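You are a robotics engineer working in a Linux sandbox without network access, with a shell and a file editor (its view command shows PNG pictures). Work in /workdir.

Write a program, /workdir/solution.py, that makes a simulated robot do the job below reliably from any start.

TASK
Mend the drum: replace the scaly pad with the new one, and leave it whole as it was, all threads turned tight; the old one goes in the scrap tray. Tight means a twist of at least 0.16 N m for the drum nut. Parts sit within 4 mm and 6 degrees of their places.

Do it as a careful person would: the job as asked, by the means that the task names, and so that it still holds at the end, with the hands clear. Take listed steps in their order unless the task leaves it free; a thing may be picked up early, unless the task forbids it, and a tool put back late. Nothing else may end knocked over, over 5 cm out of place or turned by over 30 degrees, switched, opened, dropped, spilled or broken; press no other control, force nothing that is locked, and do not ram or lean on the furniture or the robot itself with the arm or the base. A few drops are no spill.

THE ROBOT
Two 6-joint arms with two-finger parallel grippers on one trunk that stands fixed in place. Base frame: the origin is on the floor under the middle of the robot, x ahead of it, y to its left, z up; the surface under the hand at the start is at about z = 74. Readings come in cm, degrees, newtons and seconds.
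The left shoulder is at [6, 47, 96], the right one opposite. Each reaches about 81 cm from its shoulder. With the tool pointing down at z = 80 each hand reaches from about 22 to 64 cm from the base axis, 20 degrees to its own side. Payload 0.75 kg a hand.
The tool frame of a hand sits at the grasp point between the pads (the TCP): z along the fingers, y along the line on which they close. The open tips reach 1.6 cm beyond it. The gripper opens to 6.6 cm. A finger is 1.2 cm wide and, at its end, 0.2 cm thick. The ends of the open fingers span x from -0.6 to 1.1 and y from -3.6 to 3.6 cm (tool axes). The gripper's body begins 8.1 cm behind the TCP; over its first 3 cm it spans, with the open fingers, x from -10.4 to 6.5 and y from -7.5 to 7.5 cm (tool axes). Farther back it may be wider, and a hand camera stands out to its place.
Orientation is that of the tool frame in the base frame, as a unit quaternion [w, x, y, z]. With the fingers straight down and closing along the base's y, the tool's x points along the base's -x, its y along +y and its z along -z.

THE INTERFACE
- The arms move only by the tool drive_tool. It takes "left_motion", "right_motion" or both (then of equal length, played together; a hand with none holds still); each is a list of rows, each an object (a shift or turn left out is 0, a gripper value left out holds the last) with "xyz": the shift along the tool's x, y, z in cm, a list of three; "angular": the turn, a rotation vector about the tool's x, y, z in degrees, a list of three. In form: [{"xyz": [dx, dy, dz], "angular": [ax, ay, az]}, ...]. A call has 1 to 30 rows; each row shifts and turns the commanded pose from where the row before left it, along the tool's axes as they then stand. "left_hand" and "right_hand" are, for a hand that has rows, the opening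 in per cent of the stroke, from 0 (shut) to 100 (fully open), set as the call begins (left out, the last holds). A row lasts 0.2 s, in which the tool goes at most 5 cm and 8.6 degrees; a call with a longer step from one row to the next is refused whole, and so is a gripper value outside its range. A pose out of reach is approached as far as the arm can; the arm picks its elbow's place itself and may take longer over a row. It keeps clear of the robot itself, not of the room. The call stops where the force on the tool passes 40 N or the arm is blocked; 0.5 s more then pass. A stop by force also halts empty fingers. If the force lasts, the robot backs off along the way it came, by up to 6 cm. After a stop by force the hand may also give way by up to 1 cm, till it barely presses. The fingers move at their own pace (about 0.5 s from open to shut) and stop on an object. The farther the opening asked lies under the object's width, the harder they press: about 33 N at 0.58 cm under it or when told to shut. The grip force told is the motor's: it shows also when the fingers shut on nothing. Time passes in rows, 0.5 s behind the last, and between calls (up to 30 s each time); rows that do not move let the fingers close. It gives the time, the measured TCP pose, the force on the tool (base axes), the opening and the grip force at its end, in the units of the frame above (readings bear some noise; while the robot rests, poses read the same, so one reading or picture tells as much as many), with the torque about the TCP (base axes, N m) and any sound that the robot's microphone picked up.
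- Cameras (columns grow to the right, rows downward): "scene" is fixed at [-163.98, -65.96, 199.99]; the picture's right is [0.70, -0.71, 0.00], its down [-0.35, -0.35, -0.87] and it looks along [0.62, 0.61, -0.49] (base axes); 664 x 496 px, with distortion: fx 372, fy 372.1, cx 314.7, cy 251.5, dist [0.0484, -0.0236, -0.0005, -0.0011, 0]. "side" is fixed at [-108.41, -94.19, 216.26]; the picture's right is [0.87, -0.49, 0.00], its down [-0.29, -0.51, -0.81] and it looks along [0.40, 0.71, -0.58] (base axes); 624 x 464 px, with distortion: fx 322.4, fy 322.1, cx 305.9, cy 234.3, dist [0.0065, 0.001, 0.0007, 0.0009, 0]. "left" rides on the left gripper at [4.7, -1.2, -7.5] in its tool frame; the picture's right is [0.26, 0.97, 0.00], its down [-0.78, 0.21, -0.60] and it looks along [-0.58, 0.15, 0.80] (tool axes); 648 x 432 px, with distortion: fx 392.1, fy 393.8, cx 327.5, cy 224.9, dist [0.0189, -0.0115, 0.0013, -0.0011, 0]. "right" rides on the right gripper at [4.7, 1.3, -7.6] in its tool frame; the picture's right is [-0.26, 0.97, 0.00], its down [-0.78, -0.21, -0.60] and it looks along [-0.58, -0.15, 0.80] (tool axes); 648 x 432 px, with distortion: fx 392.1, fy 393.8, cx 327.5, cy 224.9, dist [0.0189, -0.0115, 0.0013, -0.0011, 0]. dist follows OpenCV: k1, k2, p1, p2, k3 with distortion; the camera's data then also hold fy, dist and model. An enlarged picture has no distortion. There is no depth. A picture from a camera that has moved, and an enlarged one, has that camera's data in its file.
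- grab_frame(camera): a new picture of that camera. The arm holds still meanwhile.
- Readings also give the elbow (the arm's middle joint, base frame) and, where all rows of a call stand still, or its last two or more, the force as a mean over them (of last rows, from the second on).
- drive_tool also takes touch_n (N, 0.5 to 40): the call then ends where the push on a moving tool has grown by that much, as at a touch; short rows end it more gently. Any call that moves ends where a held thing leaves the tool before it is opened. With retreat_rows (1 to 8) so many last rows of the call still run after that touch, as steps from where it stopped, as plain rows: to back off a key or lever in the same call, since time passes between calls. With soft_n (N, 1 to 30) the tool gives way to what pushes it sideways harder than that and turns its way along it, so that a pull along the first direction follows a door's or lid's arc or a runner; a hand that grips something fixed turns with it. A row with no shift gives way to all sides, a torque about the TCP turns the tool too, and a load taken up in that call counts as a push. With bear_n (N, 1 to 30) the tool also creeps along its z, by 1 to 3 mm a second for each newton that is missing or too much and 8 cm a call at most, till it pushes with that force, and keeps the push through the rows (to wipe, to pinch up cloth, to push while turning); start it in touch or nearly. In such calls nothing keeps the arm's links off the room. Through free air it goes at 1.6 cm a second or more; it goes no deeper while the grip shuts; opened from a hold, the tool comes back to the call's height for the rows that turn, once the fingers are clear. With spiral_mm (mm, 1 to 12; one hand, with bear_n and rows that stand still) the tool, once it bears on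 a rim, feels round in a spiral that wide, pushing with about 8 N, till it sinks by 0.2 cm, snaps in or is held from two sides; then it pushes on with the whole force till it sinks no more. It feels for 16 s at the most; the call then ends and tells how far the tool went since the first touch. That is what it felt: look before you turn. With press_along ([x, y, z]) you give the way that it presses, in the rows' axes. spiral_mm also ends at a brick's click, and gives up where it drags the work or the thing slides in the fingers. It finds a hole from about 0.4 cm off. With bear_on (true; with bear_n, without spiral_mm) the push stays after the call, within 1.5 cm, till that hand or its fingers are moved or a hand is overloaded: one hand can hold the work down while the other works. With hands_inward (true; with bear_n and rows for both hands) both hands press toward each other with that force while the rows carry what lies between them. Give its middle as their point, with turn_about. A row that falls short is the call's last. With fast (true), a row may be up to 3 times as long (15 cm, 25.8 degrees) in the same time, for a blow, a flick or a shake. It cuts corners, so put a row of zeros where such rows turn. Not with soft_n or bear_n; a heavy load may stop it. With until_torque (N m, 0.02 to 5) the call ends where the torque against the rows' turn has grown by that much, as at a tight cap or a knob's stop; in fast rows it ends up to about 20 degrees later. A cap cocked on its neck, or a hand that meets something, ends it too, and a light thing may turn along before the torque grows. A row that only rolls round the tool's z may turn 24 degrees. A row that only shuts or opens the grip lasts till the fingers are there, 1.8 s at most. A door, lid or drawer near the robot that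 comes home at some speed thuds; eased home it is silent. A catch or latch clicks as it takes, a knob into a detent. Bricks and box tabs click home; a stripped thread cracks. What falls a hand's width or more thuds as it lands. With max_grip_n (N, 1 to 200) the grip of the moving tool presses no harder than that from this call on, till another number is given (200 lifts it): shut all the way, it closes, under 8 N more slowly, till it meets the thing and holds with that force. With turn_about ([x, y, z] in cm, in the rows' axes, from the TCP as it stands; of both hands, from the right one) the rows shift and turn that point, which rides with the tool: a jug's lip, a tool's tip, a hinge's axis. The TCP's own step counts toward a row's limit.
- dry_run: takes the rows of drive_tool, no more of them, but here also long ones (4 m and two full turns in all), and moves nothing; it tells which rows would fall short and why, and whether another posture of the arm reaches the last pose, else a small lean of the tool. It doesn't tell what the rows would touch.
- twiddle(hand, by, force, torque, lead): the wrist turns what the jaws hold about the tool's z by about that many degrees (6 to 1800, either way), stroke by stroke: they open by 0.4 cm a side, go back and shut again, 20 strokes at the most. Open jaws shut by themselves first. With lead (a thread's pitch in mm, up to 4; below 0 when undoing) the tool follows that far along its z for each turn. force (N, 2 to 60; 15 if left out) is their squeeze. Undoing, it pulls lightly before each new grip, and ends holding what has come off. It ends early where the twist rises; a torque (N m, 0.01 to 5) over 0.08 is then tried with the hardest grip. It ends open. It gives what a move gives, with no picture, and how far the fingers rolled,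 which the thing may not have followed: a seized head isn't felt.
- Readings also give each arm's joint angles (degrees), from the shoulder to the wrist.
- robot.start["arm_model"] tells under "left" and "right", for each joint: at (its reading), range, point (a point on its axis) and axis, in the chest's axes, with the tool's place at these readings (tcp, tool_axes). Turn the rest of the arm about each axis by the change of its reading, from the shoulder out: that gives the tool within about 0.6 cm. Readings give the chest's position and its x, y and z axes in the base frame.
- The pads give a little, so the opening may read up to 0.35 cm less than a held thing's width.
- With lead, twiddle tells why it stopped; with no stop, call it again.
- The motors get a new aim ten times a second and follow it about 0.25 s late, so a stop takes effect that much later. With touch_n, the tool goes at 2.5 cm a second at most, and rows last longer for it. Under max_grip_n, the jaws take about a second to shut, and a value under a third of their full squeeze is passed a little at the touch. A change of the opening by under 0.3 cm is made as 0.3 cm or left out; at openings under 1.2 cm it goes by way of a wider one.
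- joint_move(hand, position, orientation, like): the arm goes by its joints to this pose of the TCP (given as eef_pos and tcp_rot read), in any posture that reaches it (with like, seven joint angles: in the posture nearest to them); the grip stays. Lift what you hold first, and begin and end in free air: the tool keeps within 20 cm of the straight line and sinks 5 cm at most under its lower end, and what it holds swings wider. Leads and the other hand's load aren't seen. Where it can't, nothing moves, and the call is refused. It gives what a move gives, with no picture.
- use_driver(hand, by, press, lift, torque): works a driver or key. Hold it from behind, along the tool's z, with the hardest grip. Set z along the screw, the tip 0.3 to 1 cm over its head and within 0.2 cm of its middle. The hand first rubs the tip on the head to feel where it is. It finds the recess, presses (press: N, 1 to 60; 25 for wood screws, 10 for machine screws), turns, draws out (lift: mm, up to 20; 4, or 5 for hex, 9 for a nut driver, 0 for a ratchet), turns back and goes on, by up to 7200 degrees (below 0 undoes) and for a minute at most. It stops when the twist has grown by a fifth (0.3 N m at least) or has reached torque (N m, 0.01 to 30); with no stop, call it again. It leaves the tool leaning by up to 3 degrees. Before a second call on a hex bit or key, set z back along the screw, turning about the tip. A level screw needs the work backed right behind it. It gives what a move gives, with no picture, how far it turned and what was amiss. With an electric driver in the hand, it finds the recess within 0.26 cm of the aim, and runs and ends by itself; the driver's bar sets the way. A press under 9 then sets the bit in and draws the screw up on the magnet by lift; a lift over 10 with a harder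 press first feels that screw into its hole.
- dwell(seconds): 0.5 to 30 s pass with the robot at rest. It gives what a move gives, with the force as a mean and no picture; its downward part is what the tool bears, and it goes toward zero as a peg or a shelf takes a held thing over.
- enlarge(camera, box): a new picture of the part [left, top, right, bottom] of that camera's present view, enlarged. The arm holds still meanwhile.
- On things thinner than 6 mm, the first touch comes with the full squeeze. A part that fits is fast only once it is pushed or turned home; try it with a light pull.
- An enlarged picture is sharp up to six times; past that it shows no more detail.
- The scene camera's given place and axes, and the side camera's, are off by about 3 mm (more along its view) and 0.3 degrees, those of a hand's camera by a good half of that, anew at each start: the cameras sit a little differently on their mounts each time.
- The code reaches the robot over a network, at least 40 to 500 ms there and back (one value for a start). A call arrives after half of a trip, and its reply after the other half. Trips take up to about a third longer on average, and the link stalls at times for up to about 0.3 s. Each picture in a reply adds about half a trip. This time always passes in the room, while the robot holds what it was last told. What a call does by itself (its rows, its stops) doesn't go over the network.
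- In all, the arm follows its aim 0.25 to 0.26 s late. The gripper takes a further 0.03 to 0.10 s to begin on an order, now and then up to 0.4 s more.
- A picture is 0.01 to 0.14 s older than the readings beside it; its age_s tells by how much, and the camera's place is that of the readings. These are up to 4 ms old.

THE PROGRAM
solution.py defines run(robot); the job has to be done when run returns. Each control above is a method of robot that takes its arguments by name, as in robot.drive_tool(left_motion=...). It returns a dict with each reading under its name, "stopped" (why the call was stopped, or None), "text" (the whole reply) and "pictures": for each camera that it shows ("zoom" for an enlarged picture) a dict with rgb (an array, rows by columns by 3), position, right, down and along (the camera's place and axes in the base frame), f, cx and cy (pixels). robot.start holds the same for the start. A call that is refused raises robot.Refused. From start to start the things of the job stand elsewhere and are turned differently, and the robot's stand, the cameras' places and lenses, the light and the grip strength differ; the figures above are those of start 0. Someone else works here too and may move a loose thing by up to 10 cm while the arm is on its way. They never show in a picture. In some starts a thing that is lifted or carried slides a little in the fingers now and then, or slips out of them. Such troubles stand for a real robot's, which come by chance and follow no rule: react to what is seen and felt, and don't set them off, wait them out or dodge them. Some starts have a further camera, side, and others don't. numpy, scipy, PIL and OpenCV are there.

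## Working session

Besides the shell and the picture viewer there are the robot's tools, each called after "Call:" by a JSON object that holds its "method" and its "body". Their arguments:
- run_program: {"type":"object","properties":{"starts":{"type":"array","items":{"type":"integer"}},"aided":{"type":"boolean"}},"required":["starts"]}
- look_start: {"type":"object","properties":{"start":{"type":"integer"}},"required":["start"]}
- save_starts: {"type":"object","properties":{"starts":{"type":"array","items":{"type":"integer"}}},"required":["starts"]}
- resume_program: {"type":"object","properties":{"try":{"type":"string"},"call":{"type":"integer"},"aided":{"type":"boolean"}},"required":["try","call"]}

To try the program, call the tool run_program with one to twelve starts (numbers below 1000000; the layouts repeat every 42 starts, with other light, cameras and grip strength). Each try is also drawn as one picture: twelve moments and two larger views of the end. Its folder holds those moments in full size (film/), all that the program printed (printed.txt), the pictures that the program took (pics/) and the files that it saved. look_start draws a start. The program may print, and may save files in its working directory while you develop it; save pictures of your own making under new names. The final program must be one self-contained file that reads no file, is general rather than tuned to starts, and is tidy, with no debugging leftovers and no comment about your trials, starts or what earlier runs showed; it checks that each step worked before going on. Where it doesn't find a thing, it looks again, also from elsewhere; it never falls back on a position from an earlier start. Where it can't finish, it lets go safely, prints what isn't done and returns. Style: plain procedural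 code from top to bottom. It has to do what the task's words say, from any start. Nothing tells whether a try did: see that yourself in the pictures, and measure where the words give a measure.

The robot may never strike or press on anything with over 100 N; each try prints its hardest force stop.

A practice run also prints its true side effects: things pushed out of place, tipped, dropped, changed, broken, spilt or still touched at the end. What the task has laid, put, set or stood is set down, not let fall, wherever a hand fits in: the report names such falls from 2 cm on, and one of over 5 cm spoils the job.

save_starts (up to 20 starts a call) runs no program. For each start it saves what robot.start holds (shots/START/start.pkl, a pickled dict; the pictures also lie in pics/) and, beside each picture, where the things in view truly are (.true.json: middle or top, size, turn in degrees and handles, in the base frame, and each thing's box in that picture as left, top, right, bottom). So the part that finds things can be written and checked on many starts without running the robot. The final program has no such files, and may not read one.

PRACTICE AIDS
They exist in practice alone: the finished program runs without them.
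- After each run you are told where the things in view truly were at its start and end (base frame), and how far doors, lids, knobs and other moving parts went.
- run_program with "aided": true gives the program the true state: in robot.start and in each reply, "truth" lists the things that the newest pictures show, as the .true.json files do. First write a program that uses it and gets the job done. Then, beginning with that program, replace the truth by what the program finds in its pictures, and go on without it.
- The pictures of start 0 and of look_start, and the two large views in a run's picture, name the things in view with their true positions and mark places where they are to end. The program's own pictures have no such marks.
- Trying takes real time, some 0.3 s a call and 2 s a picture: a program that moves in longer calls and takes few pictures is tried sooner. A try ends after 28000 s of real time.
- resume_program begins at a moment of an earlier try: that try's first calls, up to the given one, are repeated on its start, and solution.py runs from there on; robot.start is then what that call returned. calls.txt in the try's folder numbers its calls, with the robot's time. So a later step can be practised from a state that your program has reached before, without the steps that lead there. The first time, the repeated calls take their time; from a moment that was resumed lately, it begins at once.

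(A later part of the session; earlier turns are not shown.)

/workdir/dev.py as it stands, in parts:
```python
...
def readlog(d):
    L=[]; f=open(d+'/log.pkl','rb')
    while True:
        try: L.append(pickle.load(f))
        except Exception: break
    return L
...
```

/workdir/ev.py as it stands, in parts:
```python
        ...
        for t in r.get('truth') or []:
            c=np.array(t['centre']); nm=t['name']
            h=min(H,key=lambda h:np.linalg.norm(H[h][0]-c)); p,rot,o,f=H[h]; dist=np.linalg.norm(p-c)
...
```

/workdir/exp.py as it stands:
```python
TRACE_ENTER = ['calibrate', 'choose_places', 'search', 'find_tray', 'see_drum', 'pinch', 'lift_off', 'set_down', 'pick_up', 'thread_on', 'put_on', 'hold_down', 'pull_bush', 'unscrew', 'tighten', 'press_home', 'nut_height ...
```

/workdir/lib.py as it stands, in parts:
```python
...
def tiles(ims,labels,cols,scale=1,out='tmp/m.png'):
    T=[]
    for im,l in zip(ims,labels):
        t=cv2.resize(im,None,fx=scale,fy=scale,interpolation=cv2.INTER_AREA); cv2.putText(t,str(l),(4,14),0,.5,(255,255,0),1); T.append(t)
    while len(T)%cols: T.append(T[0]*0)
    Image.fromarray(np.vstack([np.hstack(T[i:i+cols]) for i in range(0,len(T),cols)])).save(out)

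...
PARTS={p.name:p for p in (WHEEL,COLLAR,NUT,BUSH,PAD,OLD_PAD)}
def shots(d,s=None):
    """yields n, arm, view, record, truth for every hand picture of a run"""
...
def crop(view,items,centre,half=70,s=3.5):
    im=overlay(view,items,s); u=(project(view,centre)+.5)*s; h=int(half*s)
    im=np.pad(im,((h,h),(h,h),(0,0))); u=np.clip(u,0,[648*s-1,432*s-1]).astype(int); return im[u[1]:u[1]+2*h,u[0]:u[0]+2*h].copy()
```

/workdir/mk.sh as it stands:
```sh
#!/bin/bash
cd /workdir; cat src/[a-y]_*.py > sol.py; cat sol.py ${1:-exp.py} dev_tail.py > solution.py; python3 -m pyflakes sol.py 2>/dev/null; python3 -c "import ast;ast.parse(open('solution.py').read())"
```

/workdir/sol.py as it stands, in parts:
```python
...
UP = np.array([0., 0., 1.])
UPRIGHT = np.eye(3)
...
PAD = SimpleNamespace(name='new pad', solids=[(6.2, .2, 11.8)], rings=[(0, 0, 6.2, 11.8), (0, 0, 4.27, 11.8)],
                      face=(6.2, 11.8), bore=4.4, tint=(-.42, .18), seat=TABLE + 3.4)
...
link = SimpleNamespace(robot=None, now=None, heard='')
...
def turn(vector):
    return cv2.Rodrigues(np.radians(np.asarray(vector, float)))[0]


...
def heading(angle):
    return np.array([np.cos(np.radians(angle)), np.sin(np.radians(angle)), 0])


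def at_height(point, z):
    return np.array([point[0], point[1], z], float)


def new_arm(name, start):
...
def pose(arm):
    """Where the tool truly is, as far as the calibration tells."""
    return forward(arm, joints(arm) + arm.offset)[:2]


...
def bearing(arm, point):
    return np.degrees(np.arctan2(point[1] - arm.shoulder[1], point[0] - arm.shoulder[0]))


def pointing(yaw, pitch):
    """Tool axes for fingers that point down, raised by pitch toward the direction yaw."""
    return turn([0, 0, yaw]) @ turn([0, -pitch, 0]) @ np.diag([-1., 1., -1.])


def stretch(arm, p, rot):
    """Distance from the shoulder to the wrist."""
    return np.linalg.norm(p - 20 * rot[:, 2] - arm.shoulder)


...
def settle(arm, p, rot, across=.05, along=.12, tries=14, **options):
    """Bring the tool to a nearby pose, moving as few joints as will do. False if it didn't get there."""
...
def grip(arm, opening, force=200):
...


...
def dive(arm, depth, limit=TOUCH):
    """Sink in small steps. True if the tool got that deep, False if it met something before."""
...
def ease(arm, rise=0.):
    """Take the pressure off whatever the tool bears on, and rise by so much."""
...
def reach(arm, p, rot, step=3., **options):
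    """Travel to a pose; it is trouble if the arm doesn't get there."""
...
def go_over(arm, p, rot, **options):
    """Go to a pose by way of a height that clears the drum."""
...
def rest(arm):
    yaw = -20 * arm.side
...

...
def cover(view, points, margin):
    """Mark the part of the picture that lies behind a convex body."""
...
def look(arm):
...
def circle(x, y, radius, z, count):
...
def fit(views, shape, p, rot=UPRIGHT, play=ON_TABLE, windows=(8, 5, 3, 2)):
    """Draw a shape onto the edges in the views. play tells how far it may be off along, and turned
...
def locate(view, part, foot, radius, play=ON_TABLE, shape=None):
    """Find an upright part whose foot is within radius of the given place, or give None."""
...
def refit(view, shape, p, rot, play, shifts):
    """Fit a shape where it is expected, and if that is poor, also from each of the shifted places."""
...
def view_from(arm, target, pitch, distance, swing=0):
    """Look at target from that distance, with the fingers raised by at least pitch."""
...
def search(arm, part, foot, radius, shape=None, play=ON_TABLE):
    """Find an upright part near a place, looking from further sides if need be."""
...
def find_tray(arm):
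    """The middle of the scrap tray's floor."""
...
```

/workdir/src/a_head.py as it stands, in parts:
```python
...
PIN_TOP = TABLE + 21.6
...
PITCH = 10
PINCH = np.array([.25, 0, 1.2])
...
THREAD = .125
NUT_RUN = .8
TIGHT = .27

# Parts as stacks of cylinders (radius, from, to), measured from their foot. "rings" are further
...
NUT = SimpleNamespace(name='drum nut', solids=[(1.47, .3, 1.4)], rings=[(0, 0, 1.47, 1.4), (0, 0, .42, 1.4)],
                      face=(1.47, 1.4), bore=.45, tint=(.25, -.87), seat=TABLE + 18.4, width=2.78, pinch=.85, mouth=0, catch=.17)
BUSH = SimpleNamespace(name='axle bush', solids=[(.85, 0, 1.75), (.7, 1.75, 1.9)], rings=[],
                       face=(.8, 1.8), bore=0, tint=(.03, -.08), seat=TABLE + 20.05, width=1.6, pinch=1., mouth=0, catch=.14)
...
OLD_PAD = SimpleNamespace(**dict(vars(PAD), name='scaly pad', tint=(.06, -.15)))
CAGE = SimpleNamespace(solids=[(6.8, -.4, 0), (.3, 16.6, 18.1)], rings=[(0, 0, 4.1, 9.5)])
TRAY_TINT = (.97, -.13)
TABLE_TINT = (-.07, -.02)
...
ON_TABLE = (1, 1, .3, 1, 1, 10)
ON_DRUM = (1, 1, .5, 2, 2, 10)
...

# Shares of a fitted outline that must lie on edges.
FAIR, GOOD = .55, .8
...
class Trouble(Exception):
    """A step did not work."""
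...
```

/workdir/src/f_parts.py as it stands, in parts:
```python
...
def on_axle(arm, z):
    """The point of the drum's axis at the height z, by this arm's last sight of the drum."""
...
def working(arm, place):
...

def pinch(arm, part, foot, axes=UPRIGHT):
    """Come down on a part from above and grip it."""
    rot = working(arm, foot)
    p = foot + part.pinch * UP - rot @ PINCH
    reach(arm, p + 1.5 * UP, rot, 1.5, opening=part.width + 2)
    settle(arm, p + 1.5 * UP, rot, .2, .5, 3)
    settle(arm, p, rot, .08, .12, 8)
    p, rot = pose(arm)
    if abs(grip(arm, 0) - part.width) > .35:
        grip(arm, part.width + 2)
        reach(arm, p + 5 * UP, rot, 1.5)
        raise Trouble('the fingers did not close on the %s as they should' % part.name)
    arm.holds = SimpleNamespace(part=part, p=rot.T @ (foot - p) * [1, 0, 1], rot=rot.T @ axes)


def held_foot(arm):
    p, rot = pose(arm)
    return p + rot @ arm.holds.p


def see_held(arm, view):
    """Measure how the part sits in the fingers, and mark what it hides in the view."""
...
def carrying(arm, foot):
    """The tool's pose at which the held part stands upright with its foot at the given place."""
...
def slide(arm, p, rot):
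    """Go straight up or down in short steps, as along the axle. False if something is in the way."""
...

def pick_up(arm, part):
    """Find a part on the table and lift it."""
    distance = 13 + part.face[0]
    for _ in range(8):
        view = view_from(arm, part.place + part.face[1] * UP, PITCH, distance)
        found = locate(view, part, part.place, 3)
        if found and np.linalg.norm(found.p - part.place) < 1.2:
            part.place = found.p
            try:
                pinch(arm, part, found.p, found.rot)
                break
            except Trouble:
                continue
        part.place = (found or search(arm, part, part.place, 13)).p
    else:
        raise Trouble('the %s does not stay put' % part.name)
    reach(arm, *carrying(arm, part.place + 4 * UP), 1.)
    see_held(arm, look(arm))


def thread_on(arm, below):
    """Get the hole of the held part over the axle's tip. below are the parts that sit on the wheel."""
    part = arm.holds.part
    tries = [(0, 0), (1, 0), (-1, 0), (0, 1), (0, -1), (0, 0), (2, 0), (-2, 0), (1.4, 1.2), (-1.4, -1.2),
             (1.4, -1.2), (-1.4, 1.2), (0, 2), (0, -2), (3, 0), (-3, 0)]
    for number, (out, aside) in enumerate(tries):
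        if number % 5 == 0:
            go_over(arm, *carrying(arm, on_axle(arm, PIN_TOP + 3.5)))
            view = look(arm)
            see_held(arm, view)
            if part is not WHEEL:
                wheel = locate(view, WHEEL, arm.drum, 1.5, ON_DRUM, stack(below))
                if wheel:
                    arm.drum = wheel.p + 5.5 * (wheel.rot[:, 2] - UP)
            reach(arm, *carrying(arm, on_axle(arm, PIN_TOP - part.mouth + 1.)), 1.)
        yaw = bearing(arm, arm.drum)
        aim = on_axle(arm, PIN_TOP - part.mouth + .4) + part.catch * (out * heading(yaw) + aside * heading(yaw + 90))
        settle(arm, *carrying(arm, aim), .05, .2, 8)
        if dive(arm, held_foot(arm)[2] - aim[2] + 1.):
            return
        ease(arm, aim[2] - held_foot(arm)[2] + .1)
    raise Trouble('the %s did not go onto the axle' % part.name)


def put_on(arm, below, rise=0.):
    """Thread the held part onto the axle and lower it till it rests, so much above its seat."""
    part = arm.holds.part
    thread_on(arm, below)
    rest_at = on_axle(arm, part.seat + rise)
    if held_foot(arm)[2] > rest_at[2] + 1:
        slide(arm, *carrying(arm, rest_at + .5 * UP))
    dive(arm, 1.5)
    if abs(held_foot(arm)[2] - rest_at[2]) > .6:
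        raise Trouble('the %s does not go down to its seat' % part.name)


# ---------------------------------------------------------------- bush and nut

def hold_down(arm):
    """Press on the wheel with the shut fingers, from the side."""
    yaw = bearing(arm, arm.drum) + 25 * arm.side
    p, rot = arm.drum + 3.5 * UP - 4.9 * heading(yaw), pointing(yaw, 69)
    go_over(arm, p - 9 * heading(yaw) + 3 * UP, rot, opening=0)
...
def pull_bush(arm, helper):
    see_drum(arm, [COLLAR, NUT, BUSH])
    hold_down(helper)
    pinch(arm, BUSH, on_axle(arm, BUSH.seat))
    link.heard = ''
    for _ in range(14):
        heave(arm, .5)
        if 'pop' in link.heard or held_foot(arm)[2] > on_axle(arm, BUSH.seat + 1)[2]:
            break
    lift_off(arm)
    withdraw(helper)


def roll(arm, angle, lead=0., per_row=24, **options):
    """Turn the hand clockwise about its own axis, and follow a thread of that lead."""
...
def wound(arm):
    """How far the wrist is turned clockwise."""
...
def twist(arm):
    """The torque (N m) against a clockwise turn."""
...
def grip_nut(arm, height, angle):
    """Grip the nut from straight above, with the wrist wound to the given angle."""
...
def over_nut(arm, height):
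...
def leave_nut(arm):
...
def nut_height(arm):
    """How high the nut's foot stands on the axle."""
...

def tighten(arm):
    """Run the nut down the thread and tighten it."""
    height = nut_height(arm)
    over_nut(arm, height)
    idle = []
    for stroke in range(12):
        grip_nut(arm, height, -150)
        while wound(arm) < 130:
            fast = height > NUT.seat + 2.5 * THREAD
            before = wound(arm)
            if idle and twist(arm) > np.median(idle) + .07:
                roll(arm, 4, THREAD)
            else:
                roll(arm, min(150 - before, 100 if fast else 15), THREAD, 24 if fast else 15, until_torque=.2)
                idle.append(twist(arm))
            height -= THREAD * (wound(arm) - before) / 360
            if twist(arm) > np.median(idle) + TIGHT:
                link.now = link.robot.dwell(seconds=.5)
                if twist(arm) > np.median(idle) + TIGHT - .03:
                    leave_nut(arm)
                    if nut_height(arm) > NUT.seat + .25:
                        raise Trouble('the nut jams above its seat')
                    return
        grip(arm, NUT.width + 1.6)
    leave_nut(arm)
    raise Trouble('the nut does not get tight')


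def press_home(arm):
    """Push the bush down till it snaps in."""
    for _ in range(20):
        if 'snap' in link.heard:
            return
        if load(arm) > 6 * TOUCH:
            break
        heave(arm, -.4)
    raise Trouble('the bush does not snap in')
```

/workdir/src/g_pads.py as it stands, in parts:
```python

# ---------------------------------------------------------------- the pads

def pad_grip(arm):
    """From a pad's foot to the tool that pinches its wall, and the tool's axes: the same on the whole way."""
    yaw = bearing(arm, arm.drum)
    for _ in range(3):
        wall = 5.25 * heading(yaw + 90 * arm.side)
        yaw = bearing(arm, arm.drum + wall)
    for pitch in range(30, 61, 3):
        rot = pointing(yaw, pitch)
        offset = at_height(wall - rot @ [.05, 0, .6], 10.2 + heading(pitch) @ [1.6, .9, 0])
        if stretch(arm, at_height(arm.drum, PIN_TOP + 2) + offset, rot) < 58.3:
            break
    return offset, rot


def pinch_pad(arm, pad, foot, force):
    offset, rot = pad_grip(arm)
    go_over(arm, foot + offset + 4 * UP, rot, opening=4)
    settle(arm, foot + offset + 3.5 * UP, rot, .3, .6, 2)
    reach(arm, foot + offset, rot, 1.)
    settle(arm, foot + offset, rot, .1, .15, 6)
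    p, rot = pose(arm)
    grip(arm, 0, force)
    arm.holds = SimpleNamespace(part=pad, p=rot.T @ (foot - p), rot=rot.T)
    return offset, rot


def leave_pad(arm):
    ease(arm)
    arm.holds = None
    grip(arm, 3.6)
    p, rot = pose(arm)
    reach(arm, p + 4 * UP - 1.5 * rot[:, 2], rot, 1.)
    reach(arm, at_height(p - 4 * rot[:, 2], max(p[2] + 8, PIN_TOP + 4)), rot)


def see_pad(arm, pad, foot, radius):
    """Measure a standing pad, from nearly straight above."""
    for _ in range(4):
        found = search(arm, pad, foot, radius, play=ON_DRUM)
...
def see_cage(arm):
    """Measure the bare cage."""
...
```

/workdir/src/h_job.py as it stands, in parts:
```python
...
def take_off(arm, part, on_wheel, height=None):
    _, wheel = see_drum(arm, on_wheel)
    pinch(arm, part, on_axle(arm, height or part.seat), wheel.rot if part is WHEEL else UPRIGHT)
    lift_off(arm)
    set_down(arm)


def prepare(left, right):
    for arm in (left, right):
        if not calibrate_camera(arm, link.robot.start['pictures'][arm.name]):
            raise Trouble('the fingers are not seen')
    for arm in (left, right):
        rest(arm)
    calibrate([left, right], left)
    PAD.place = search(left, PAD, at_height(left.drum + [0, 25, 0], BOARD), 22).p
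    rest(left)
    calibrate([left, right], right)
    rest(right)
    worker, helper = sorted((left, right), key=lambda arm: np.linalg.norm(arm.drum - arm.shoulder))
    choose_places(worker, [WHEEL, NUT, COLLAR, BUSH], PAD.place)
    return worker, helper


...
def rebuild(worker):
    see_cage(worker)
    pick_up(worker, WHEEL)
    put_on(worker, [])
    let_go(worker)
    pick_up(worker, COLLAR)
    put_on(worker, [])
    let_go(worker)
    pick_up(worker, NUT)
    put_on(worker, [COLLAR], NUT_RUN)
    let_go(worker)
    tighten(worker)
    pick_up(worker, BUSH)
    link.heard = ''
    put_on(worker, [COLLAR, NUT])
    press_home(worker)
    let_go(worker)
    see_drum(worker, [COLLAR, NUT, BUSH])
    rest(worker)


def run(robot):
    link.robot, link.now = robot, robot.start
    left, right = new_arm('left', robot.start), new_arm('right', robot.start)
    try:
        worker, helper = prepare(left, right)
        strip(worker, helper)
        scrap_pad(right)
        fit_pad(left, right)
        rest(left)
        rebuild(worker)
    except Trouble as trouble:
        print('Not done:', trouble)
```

```bash
cd /workdir; sed -i "s/            c=np.array(t\['centre'\]); nm/            if 'centre' not in t: continue\n            c=np.array(t['centre']); nm/" ev.py; python3 ev.py 029 030 | cut -c1-190 | head -40
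```

```text
029_start0 SLIDE axle bush 71 [ 0.43 -0.98 -0.28] tilt 1 ['set_down', 'travel']
029_start0 SLIDE axle bush 72 [-0.06  0.62  0.04] tilt 0 ['set_down', 'travel']
029_start0 SLIDE thrust collar 99 [-0.31 -0.39  0.08] tilt 0 ['unscrew', 'roll']
029_start0 SLIDE drum nut 99 [-0.44 -0.36 -0.11] tilt 0 ['unscrew', 'roll']
029_start0 SLIDE drum nut 106 [-0.36 -0.45 -0.12] tilt 0 ['unscrew', 'roll']
029_start0 SLIDE drum nut 111 [-0.37 -0.4   0.05] tilt 1 ['unscrew', 'roll']
029_start0 SLIDE thrust collar 121 [-0.38 -0.37  0.07] tilt 1 ['unscrew', 'roll']
029_start0 SLIDE drum nut 121 [-0.39 -0.37  0.07] tilt 1 ['unscrew', 'roll']
029_start0 SLIDE drum nut 128 [-0.32 -0.41 -0.03] tilt 0 ['unscrew', 'roll']
029_start0 SLIDE drum nut 133 [-0.39 -0.42  0.04] tilt 0 ['unscrew', 'roll']
029_start0 SLIDE drum nut 138 [-0.38 -0.31 -0.01] tilt 0 ['unscrew', 'roll']
029_start0 SLIDE drum nut 142 [-0.36 -0.4   0.03] tilt 0 ['unscrew', 'roll']
029_start0 SLIDE drum nut 149 [-0.36 -0.49 -0.04] tilt 0 ['unscrew', 'roll']
029_start0 SLIDE drum nut 173 [ 0.35 -1.12 -0.29] tilt 3 ['set_down', 'travel']
029_start0 SLIDE drum nut 174 [0.01 0.57 0.08] tilt 1 ['set_down', 'travel']
029_start0 SLIDE thrust collar 206 [ 0.36 -0.83 -0.25] tilt 1 ['set_down', 'travel']
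029_start0 SLIDE thrust collar 207 [-0.09  0.62  0.01] tilt 0 ['set_down', 'travel']
029_start0 SLIDE end wheel 246 [ 0.57 -0.8  -0.11] tilt 2 ['set_down', 'travel']
029_start0 SLIDE end wheel 247 [-0.16  0.42  0.01] tilt 0 ['set_down', 'travel']
029_start0 JUMP end wheel 374 -> 376 [ 44.5 -60.2  75.4] [ 46.7 -53.6  75.4] tilt 0 tcp dist 10.9 -> 3.6 ['pinch', 'travel']
029_start3 SLIDE axle bush 64 [0.1  0.31 0.02] tilt 2 ['set_down', 'travel']
029_start3 DROP scaly pad 219 [41.5  4.  83.4] [41.5  4.  83.4] tilt 0 ['lift_off', 'slide', 'travel'] None
029_start3 SLIDE drum nut 418 [-0.16 -0.36 -0.02] tilt 3 ['put_on', 'thread_on', 'travel']
029_start3 SLIDE drum nut 485 [-0.23  0.2   0.01] tilt 1 ['tighten', 'roll']
030_start0 SLIDE axle bush 66 [ 0.42 -1.07 -0.27] tilt 2 ['set_down', 'travel']
030_start0 SLIDE axle bush 67 [-0.09  0.63  0.11] tilt 1 ['set_down', 'travel']
030_start0 SLIDE drum nut 95 [-0.36 -0.36  0.03] tilt 0 ['unscrew', 'roll']
030_start0 SLIDE drum nut 101 [-0.37 -0.32  0.02] tilt 0 ['unscrew', 'roll']
030_start0 SLIDE drum nut 106 [-0.35 -0.4  -0.03] tilt 1 ['unscrew', 'roll']
030_start0 SLIDE drum nut 113 [-0.41 -0.38 -0.09] tilt 0 ['unscrew', 'roll']
030_start0 SLIDE drum nut 118 [-0.35 -0.37  0.04] tilt 1 ['unscrew', 'roll']
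030_start0 SLIDE drum nut 122 [-0.33 -0.32  0.02] tilt 0 ['unscrew', 'roll']
030_start0 SLIDE drum nut 126 [-0.38 -0.37  0.06] tilt 0 ['unscrew', 'roll']
030_start0 SLIDE drum nut 131 [-0.36 -0.4   0.06] tilt 1 ['unscrew', 'roll']
030_start0 SLIDE drum nut 136 [-0.4  -0.43  0.03] tilt 0 ['unscrew', 'roll']
030_start0 SLIDE drum nut 163 [ 0.5  -1.14 -0.2 ] tilt 3 ['set_down', 'travel']
030_start0 SLIDE drum nut 164 [-0.11  0.63 -0.03] tilt 0 ['set_down', 'travel']
030_start0 SLIDE thrust collar 198 [ 0.41 -0.84 -0.3 ] tilt 1 ['set_down', 'travel']
030_start0 SLIDE thrust collar 199 [-0.    0.59  0.04] tilt 0 ['set_down', 'travel']
030_start0 DROP scaly pad 227 [41.5 -6.  83.4] [41.5 -6.  83.4] tilt 0 ['lift_off', 'slide', 'travel'] None
```

```bash
cd /workdir; cat > ev.py <<'E'
"""events: things that jump while not held; parts that move in the hand"""
import sys,glob
from lib import *
for d in sorted(sum([glob.glob('runs/'+a+'*') for a in sys.argv[1:]],[])):
    L=readlog(d); st=L[0][3]
    if 'arm_model' not in st or st['clock']>0: continue
    A={h:new_arm(h,st) for h in('left','right')}; last={}; k0=0
    for n,name,k,r in L:
        for h,a in (r.get('arms') or {}).items(): A[h].offset=a['offset']
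        if 'left_eef_pos' not in r or n<25: continue
        link.now=r; H={h:pose(A[h])+(r[h+'_opening'],r[h+'_grip_force']) for h in A}; W=r['where']
        for t in r.get('truth') or []:
            if 'centre' not in t: continue
            c=np.array(t['centre']); nm=t['name']
            h=min(H,key=lambda h:np.linalg.norm(H[h][0]-c)); p,rot,o,f=H[h]; dist=np.linalg.norm(p-c); e=rot.T@(c-p); pad='pad' in nm
            held=f>(.25 if pad else 10) and .5<o<3.1 and dist<(10 if pad else 2.9) and nm not in('drum cage','scrap tray','drum kit board') and abs(e[1])<(9 if pad else .8)
            if held and not pad: held=abs(o-PARTS[nm].width)<.3
            if held and pad: held=any('pad' in w for w in W)
            if nm in last and k0<12:
                n0,c0,held0,dist0,e0,o0,t0=last[nm]; msg=None
                if not held and not held0 and np.linalg.norm(c-c0)>1.2 and (n-n0<3 or abs(c[2]-c0[2])<.3): msg=('JUMP',nm,n0,'->',n,c0,c,'tilt',t['tilt'],'tcp dist %.1f -> %.1f'%(dist0,np.linalg.norm(p-c0)),W[-2:])
                if held0 and not held and n-n0<3 and o<o0-.3: msg=('DROP',nm,n,c0,c,'tilt',t['tilt'],W[-3:],r['stopped'])
                if held and held0 and n-n0<3 and 'roll' not in W and np.linalg.norm(e-e0)>(1.2 if pad else .33): msg=('SLIDE',nm,n,np.round(e-e0,2),'tilt',t0,t['tilt'],W[-3:])
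                if msg: print(d[5:],*msg); k0+=1
            last[nm]=(n,c,held,dist,e,o,t['tilt'])
        if r['stopped'] and 'left the tool' in r['stopped']: print(d[5:],'LEFT',n,W[-3:])
E
python3 ev.py 029 030 | cut -c1-170 | head -50
```

```text
029_start0 SLIDE axle bush 71 [ 0.41 -0.12 -0.22] tilt 0 1 ['set_down', 'travel']
029_start0 SLIDE drum nut 173 [ 0.32 -0.39 -0.21] tilt 1 3 ['set_down', 'travel']
029_start0 SLIDE thrust collar 206 [ 0.33 -0.01 -0.2 ] tilt 0 1 ['set_down', 'travel']
029_start0 SLIDE end wheel 246 [ 0.52 -0.35 -0.13] tilt 1 2 ['set_down', 'travel']
029_start0 SLIDE new pad 349 [0.03 0.69 1.13] tilt 6 4 ['fit_pad', 'slide', 'settle']
029_start0 JUMP end wheel 374 -> 376 [ 44.5 -60.2  75.4] [ 46.7 -53.6  75.4] tilt 0 tcp dist 10.7 -> 3.7 ['pinch', 'travel']
029_start3 SLIDE axle bush 64 [0.15 0.39 0.04] tilt 1 2 ['set_down', 'travel']
029_start3 SLIDE drum nut 418 [-0.23 -0.43 -0.04] tilt 1 3 ['put_on', 'thread_on', 'travel']
030_start0 SLIDE axle bush 66 [ 0.41 -0.23 -0.19] tilt 1 2 ['set_down', 'travel']
030_start0 SLIDE drum nut 163 [ 0.49 -0.4  -0.14] tilt 0 3 ['set_down', 'travel']
030_start0 SLIDE thrust collar 198 [ 0.4  -0.02 -0.22] tilt 0 1 ['set_down', 'travel']
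030_start0 SLIDE end wheel 235 [ 0.47 -0.28 -0.18] tilt 1 2 ['set_down', 'travel']
030_start0 SLIDE end wheel 362 [-0.35  0.29  0.29] tilt 0 2 ['put_on', 'thread_on', 'travel']
030_start0 SLIDE thrust collar 402 [-0.35 -0.04  0.17] tilt 1 1 ['put_on', 'thread_on', 'travel']
030_start0 SLIDE drum nut 439 [-0.4   0.35  0.25] tilt 0 3 ['put_on', 'thread_on', 'travel']
030_start0 SLIDE axle bush 600 [-0.41  0.12  0.15] tilt 2 1 ['put_on', 'thread_on', 'travel']
030_start2 SLIDE axle bush 64 [ 0.51 -0.51 -0.1 ] tilt 1 2 ['set_down', 'travel']
030_start2 SLIDE drum nut 154 [ 0.36 -0.75 -0.15] tilt 0 3 ['set_down', 'travel']
030_start2 SLIDE thrust collar 186 [ 0.49 -0.36 -0.11] tilt 0 2 ['set_down', 'travel']
030_start2 SLIDE end wheel 218 [ 0.52 -0.63 -0.26] tilt 0 3 ['set_down', 'travel']
030_start2 SLIDE new pad 303 [0.35 0.8  0.93] tilt 7 2 ['fit_pad', 'slide', 'settle']
030_start2 SLIDE end wheel 336 [-0.46  0.71  0.22] tilt 1 2 ['put_on', 'thread_on', 'travel']
030_start2 SLIDE thrust collar 380 [-0.43  0.4   0.13] tilt 0 2 ['put_on', 'thread_on', 'travel']
030_start2 SLIDE drum nut 425 [-0.43  0.76  0.21] tilt 0 3 ['put_on', 'thread_on', 'travel']
030_start2 DROP drum nut 583 [36.6 -5.9 93.2] [36.7 -5.8 93.2] tilt 1 ['tighten', 'roll'] stopped in row 2 (right hand): the torque grew by the amount asked; the commande
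030_start2 DROP thrust collar 585 [37.  -5.7 92.1] [37.1 -5.4 92.1] tilt 3 ['tighten', 'roll'] stopped in row 1 (right hand): the held thing left the tool; the commanded 
030_start2 LEFT 585 ['tighten', 'roll']
030_start4 DROP scaly pad 240 [36.6  4.1 84.7] [36.5  3.9 83.4] tilt 0 ['scrap_pad', 'slide', 'settle'] None
030_start4 JUMP drum cage 239 -> 240 [36.7  4.  86.7] [36.5  4.  85.5] tilt 0 tcp dist 6.0 -> 8.1 ['slide', 'settle']
030_start5 SLIDE drum nut 174 [ 0.18 -0.25 -0.18] tilt 0 2 ['set_down', 'travel']
030_start5 JUMP new pad 307 -> 308 [37.8 19.9 81.2] [39.8 26.6 81.2] tilt 0 tcp dist 11.4 -> 10.9 ['pinch_pad', 'settle']
030_start5 SLIDE end wheel 366 [-0.26  0.2   0.15] tilt 0 1 ['put_on', 'thread_on', 'travel']
030_start6 SLIDE axle bush 67 [ 0.7  -0.27 -0.26] tilt 1 2 ['set_down', 'travel']
030_start6 SLIDE drum nut 158 [ 0.68 -0.41 -0.26] tilt 0 2 ['set_down', 'travel']
030_start6 SLIDE thrust collar 190 [ 0.61 -0.22 -0.28] tilt 0 2 ['set_down', 'travel']
030_start6 SLIDE end wheel 222 [ 0.59 -0.38 -0.36] tilt 0 2 ['set_down', 'travel']
030_start6 SLIDE end wheel 347 [-0.68  0.41  0.38] tilt 1 2 ['put_on', 'thread_on', 'travel']
030_start6 SLIDE thrust collar 393 [-0.58  0.15  0.27] tilt 1 2 ['put_on', 'thread_on', 'travel']
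030_start6 SLIDE drum nut 433 [-0.66  0.4   0.34] tilt 0 3 ['put_on', 'thread_on', 'travel']
030_start6 SLIDE axle bush 624 [-0.65  0.19  0.31] tilt 3 1 ['put_on', 'thread_on', 'travel']
```

```bash
cd /workdir; cat > t.py <<'E'
from lib import *
import glob,pickle
CAGE=SimpleNamespace(solids=[(6.8,-.34,-.12),(4.13,9.33,9.48)],rings=[])
ims=[];L=[];V=[]
for d in sorted(glob.glob('runs/029*')+glob.glob('runs/030*')):
    k=0
    for n,arm,v,r,t in shots(d):
        if r['where'][:1]==['fit_pad'] and len(r['where'])==1 and arm.name=='right' and k<2 and 'new pad' in t and t['new pad']['centre'][2]>90:
            k+=1; V.append((d[5:],n,v,arm.drum,t['new pad']))
pickle.dump(V,open('tmp/obs.pkl','wb'))
for d,n,v,drum,t in V:
    p=at_height(drum,PAD.seat+10.5)
    f=fit([v],PAD,p+10*UP*0,UPRIGHT,(1.5,1.5,.5,6,6,10),(24,16,10,6,4,3,2))
    rims=np.vstack([circle(0,0,6.2,z,24)[0] for z in (0,12)]); cover(v,f.p+rims@f.rot.T,4)
    c=fit([v],CAGE,at_height(drum,PAD.seat),UPRIGHT,(1,1,.2,.3,.3,10))
    print(d,n,'foot-cage',f.p-c.p,'tilt',np.degrees(f.rot[:2,2]),'sup %.2f %.2f seen %.2f %.2f'%(f.support,c.support,f.seen,c.seen),'cage',c.p-at_height(drum,PAD.seat),'| centre err',f.p+6*f.rot[:,2]-c.p+[0,0,77.4]-(np.array(t['centre'])-[round(drum[0]-.5)+.5,round(drum[1]),0]),t['tilt'])
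    v.covered[:]=0; ims.append(crop(v,[(PAD,f),(CAGE,c)],p,160,1.5)); L.append('%s %d'%(d,n))
tiles(ims[:6],L,3)
E
python3 t.py
```

```text
029_start0 342 foot-cage [ 1.45 -0.07 10.12] tilt [-0.35  4.65] sup 0.66 0.96 seen 1.00 0.52 cage [-0.01  0.19 -0.07] | centre err [ 0.81  0.51 -0.1 ] 5
029_start0 344 foot-cage [2.13 1.09 9.5 ] tilt [-2.93  4.64] sup 0.46 0.91 seen 1.00 0.53 cage [ 0.4  -0.31 -0.14] | centre err [ 1.33  1.57 -0.73] 5
029_start3 304 foot-cage [ 1.24  0.37 10.47] tilt [-0.45  2.5 ] sup 0.61 0.96 seen 1.00 0.52 cage [-0.13 -0.18 -0.05] | centre err [ 1.89  0.73 -0.24] 2
029_start3 306 foot-cage [ 1.36  0.64 10.27] tilt [-1.32  3.49] sup 0.52 0.95 seen 1.00 0.46 cage [ 0.11  0.09 -0.07] | centre err [ 1.82  1.1  -0.45] 2
030_start0 319 foot-cage [ 0.93  0.85 10.26] tilt [0.74 0.45] sup 0.66 1.00 seen 1.00 0.51 cage [ 0.1   0.22 -0.03] | centre err [ 0.81  0.49 -0.14] 1
030_start0 321 foot-cage [ 0.89  1.26 10.1 ] tilt [-0.72  1.64] sup 0.63 0.97 seen 1.00 0.46 cage [ 0.48 -0.29 -0.2 ] | centre err [ 0.72  1.04 -0.31] 1
030_start1 335 foot-cage [ 0.54  0.65 10.45] tilt [1.81 0.1 ] sup 0.70 0.98 seen 1.00 0.51 cage [-0.01 -0.21 -0.02] | centre err [ 0.73  0.46 -0.15] 1
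030_start1 337 foot-cage [ 0.67  1.42 10.13] tilt [ 0.51 -0.67] sup 0.53 0.82 seen 1.00 0.44 cage [ 0.14 -0.11  0.01] | centre err [ 0.83  1.05 -0.47] 1
030_start2 298 foot-cage [ 0.77  0.65 10.22] tilt [2.27 0.62] sup 0.63 0.89 seen 1.00 0.51 cage [ 0.2   0.04 -0.12] | centre err [ 0.81  0.62 -0.08] 1
030_start2 300 foot-cage [1.05 1.42 9.64] tilt [0.96 1.22] sup 0.51 0.87 seen 1.00 0.51 cage [ 0.4  -0.11 -0.11] | centre err [ 0.95  1.45 -0.66] 1
030_start6 305 foot-cage [ 0.7   0.57 10.98] tilt [0.94 1.9 ] sup 0.65 0.93 seen 1.00 0.52 cage [ 0.15  0.09 -0.11] | centre err [ 0.7   0.67 -0.03] 1
030_start6 307 foot-cage [ 1.01  1.11 10.57] tilt [0.06 2.58] sup 0.54 0.89 seen 1.00 0.51 cage [ 0.16 -0.08 -0.07] | centre err [ 0.92  1.28 -0.44] 1
```

View /workdir/tmp/m.png

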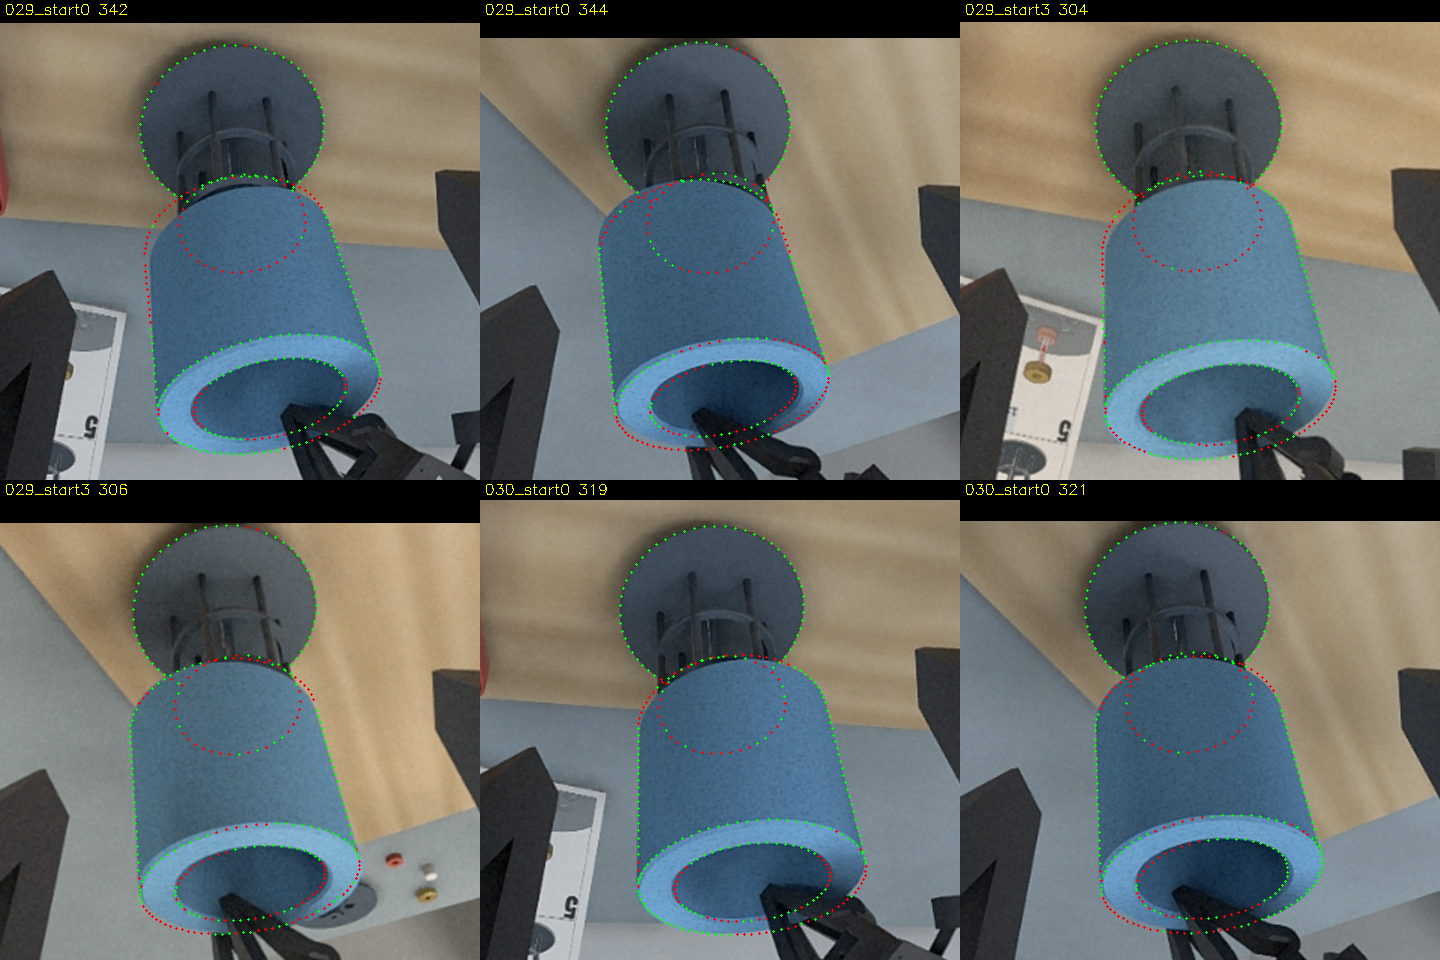

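```bash
cd /workdir; python3 - <<'E'
p='src/a_head.py'; s=open(p).read()
s=s.replace("CAGE = SimpleNamespace(solids=[(6.8, -.4, 0), (.3, 16.6, 18.1)], rings=[(0, 0, 4.1, 9.5)])\n","")
s=s.replace("TIGHT = .27\n","TIGHT = .17\n")
open(p,'w').write(s)

p='src/f_parts.py'; s=open(p).read()
def swap(s,a,b,new): return s[:s.index(a)]+new+s[s.index(b):]
s=swap(s,"def pinch(","def held_foot",'''def hover(arm, part, foot):
    """Stand with the open fingers just over a part."""
    rot = working(arm, foot)
    p = foot + (part.pinch + 1.5) * UP - rot @ PINCH
    reach(arm, p, rot, 1.5, opening=part.width + 2)
    settle(arm, p, rot, .2, .5, 3)


def pinch(arm, part, foot, axes=UPRIGHT):
    """Come down on a part from just over it and grip it."""
    rot = working(arm, foot)
    settle(arm, foot + part.pinch * UP - rot @ PINCH, rot, .08, .12, 8)
    p, rot = pose(arm)
    if abs(grip(arm, 0) - part.width) > .35:
        grip(arm, part.width + 2)
        reach(arm, p + 5 * UP, rot, 1.5)
        raise Trouble('the fingers did not close on the %s as they should' % part.name)
    arm.holds = SimpleNamespace(part=part, p=rot.T @ (foot - p) * [1, 0, 1], rot=rot.T @ axes)


''')
s=swap(s,"def pick_up(","def thread_on",'''def pick_up(arm, part):
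    """Find a part on the table and lift it."""
    for _ in range(8):
        view = view_from(arm, part.place + part.face[1] * UP, PITCH, 13 + part.face[0])
        found = locate(view, part, part.place, 3)
        if not found or np.linalg.norm(found.p - part.place) > 1.2:
            part.place = (found or search(arm, part, part.place, 13)).p
            continue
        part.place = found.p
        hover(arm, part, found.p)
        if refit(look(arm), part, found.p, found.rot, ON_TABLE, []):
            pinch(arm, part, found.p, found.rot)
            reach(arm, *carrying(arm, part.place + 4 * UP), 1.)
            see_held(arm, look(arm))
            return
    raise Trouble('the %s does not stay put' % part.name)


''')
s=swap(s,"def put_on(","# ---------------------------------------------------------------- bush and nut",'''def put_on(arm, below, rise=0.):
    """Thread the held part onto the axle and work it down till it rests, so much above its seat."""
    part = arm.holds.part
    thread_on(arm, below)
    for shift in ROUND_ABOUT[:10]:
        rest_at = on_axle(arm, part.seat + rise) + .15 * shift
        settle(arm, *carrying(arm, at_height(rest_at, held_foot(arm)[2])), .07, .4, 3)
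        if held_foot(arm)[2] < rest_at[2] + 1 or slide(arm, *carrying(arm, rest_at + .5 * UP)):
            dive(arm, 1.5)
        if held_foot(arm)[2] < rest_at[2] - .7:
            break
        if held_foot(arm)[2] < rest_at[2] + .45:
            return
        ease(arm, .2)
    raise Trouble('the %s does not come to rest on its seat' % part.name)


''')
s=s.replace('''    tries = [(0, 0), (1, 0), (-1, 0), (0, 1), (0, -1), (0, 0), (2, 0), (-2, 0), (1.4, 1.2), (-1.4, -1.2),
             (1.4, -1.2), (-1.4, 1.2), (0, 2), (0, -2), (3, 0), (-3, 0)]
    for number, (out, aside) in enumerate(tries):''','''    for number, shift in enumerate(ROUND_ABOUT):''')
s=s.replace('''        yaw = bearing(arm, arm.drum)
        aim = on_axle(arm, PIN_TOP - part.mouth + .4) + part.catch * (out * heading(yaw) + aside * heading(yaw + 90))
''','''        aim = on_axle(arm, PIN_TOP - part.mouth + .4) + part.catch * turn(bearing(arm, arm.drum) * UP) @ shift
''')
s=s.replace('''    hold_down(helper)
    pinch(arm, BUSH''','''    hold_down(helper)
    hover(arm, BUSH, on_axle(arm, BUSH.seat))
    pinch(arm, BUSH''')
s=swap(s,"def tighten(","def press_home",'''def turn_tight(arm, idle):
    """Turn the gripped nut on in small steps while it resists. True once it has taken the twist asked for."""
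    firm = 0
    for _ in range(10):
        extra = twist(arm) - idle
        firm += extra > TIGHT
        if firm == 3 or firm == 2 and extra > TIGHT + .08:
            return True
        if extra < .04 or wound(arm) > 160:
            break
        roll(arm, 4, THREAD)
    return firm > 1


def tighten(arm):
    """Run the nut down the thread and tighten it."""
    height = nut_height(arm)
    over_nut(arm, height)
    idle = [.07]
    for _ in range(12):
        grip_nut(arm, height, -150)
        while wound(arm) < 120:
            fast = height > NUT.seat + 2.5 * THREAD
            before = wound(arm)
            roll(arm, min(135 - before, 100 if fast else 15), THREAD, 24 if fast else 15, until_torque=.2)
            height -= THREAD * (wound(arm) - before) / 360
            if twist(arm) > np.median(idle) + .07 and turn_tight(arm, np.median(idle)):
                leave_nut(arm)
                if nut_height(arm) > NUT.seat + .3:
                    raise Trouble('the nut jams above its seat')
                return
            if link.now['stopped'] or link.now[arm.name + '_opening'] < NUT.width - .05:
                break
            idle.append(twist(arm))
        grip(arm, NUT.width + 1.6)
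    leave_nut(arm)
    raise Trouble('the nut does not get tight')


''')
open(p,'w').write(s)

p='src/a_head.py'; s=open(p).read()
s=s.replace("# Shares of a fitted","""# The order in which places round about an aim are tried.
ROUND_ABOUT = np.array([(x, y, 0) for x, y in (
    (0, 0), (1, 0), (-1, 0), (0, 1), (0, -1), (0, 0), (2, 0), (-2, 0), (1.4, 1.2), (-1.4, -1.2),
    (1.4, -1.2), (-1.4, 1.2), (0, 2), (0, -2), (3, 0), (-3, 0))])

# Shares of a fitted""")
open(p,'w').write(s)

open('src/g_pads.py','w').write('''

# ---------------------------------------------------------------- the pads

def pad_grip(arm):
    """From a pad's foot to the tool that pinches its wall, and the tool's axes: the same on the whole way."""
    yaw = bearing(arm, arm.drum)
    for _ in range(3):
        wall = 5.15 * heading(yaw + 90 * arm.side)
        yaw = bearing(arm, arm.drum + wall)
    for pitch in range(30, 61, 3):
        rot = pointing(yaw, pitch)
        offset = at_height(wall - rot @ [.05, 0, .6], 10.45 + heading(pitch) @ [1.6, .9, 0])
        if stretch(arm, at_height(arm.drum, PIN_TOP + 2) + offset, rot) < 58.3:
            break
    return offset, rot


def see_pad(arm, pad, foot, radius):
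    """Measure a standing pad, from nearly straight above."""
    for _ in range(4):
        found = search(arm, pad, foot, radius, play=ON_DRUM)
        if np.linalg.norm((found.p - foot)[:2]) < 2:
            return found.p
        foot = found.p
    raise Trouble('the %s does not stay put' % pad.name)


def pinch_pad(arm, pad, force):
    """Find a pad and take it by its wall."""
    offset, rot = pad_grip(arm)
    for _ in range(4):
        pad.place = see_pad(arm, pad, pad.place, 13)
        go_over(arm, pad.place + offset + 3 * UP, rot, opening=3.3)
        settle(arm, pad.place + offset + 2.6 * UP, rot, .2, .5, 3)
        if not refit(look(arm), pad, pad.place, UPRIGHT, ON_TABLE, []):
            continue
        reach(arm, pad.place + offset + .3 * UP, rot, 1.)
        settle(arm, pad.place + offset, rot, .1, .15, 6)
        p, axes = pose(arm)
        width = grip(arm, 0, force)
        arm.holds = SimpleNamespace(part=pad, p=axes.T @ (pad.place - p), rot=axes.T)
        if 1.3 < width < 2.15:
            return offset, rot
        leave_pad(arm)
    raise Trouble('the %s could not be gripped' % pad.name)


def leave_pad(arm):
    ease(arm)
    arm.holds = None
    grip(arm, 3.3)
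    p, rot = pose(arm)
    reach(arm, p + 4 * UP - 1.5 * rot[:, 2], rot, 1.)
    reach(arm, at_height(p - 4 * rot[:, 2], max(p[2] + 8, PIN_TOP + 4)), rot)


def scrap_pad(arm):
    tray = find_tray(arm)
    OLD_PAD.place = on_axle(arm, OLD_PAD.seat)
    offset, rot = pinch_pad(arm, OLD_PAD, 10)
    slide(arm, OLD_PAD.place + offset + 10.5 * UP, rot)
    reach(arm, at_height(OLD_PAD.place, PIN_TOP + 2) + offset, rot, 1.5)
    reach(arm, at_height(tray, PIN_TOP + 2) + offset, rot, 2.)
    reach(arm, tray + offset + 4.5 * UP, rot, 2.)
    settle(arm, tray + offset + 1.2 * UP, rot, .3, .4, 4)
    dive(arm, 2.5)
    leave_pad(arm)
    OLD_PAD.place = see_pad(arm, OLD_PAD, tray, 4)


def fit_pad(arm):
    offset, rot = pinch_pad(arm, PAD, 3)
    reach(arm, PAD.place + offset + 3 * UP, rot, 1.)
    reach(arm, at_height(PAD.place, PIN_TOP + 2) + offset, rot, 2.)
    reach(arm, on_axle(arm, PIN_TOP + 2) + offset, rot, 2.)
    reach(arm, on_axle(arm, PAD.seat + 11.5) + offset, rot, 1.5)
    settle(arm, on_axle(arm, PAD.seat + 10.5) + offset, rot, .1, .3, 8)
    look(arm)
    slide(arm, on_axle(arm, PAD.seat + .6) + offset, rot)
    dive(arm, 1.5)
    leave_pad(arm)
    PAD.place = see_pad(arm, PAD, on_axle(arm, PAD.seat), 4)
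''')
p='src/h_job.py'; s=open(p).read()
s=s.replace("    pinch(arm, part, on_axle(arm, height","    hover(arm, part, on_axle(arm, height or part.seat))\n    pinch(arm, part, on_axle(arm, height")
s=s.replace("    see_cage(worker)\n","").replace("        fit_pad(left, right)\n","        rest(right)\n        fit_pad(left)\n")
open(p,'w').write(s)
E
sed -i "s/'see_cage', /'hover', 'turn_tight', /" exp.py; ./mk.sh
```

```text
(no output)
```

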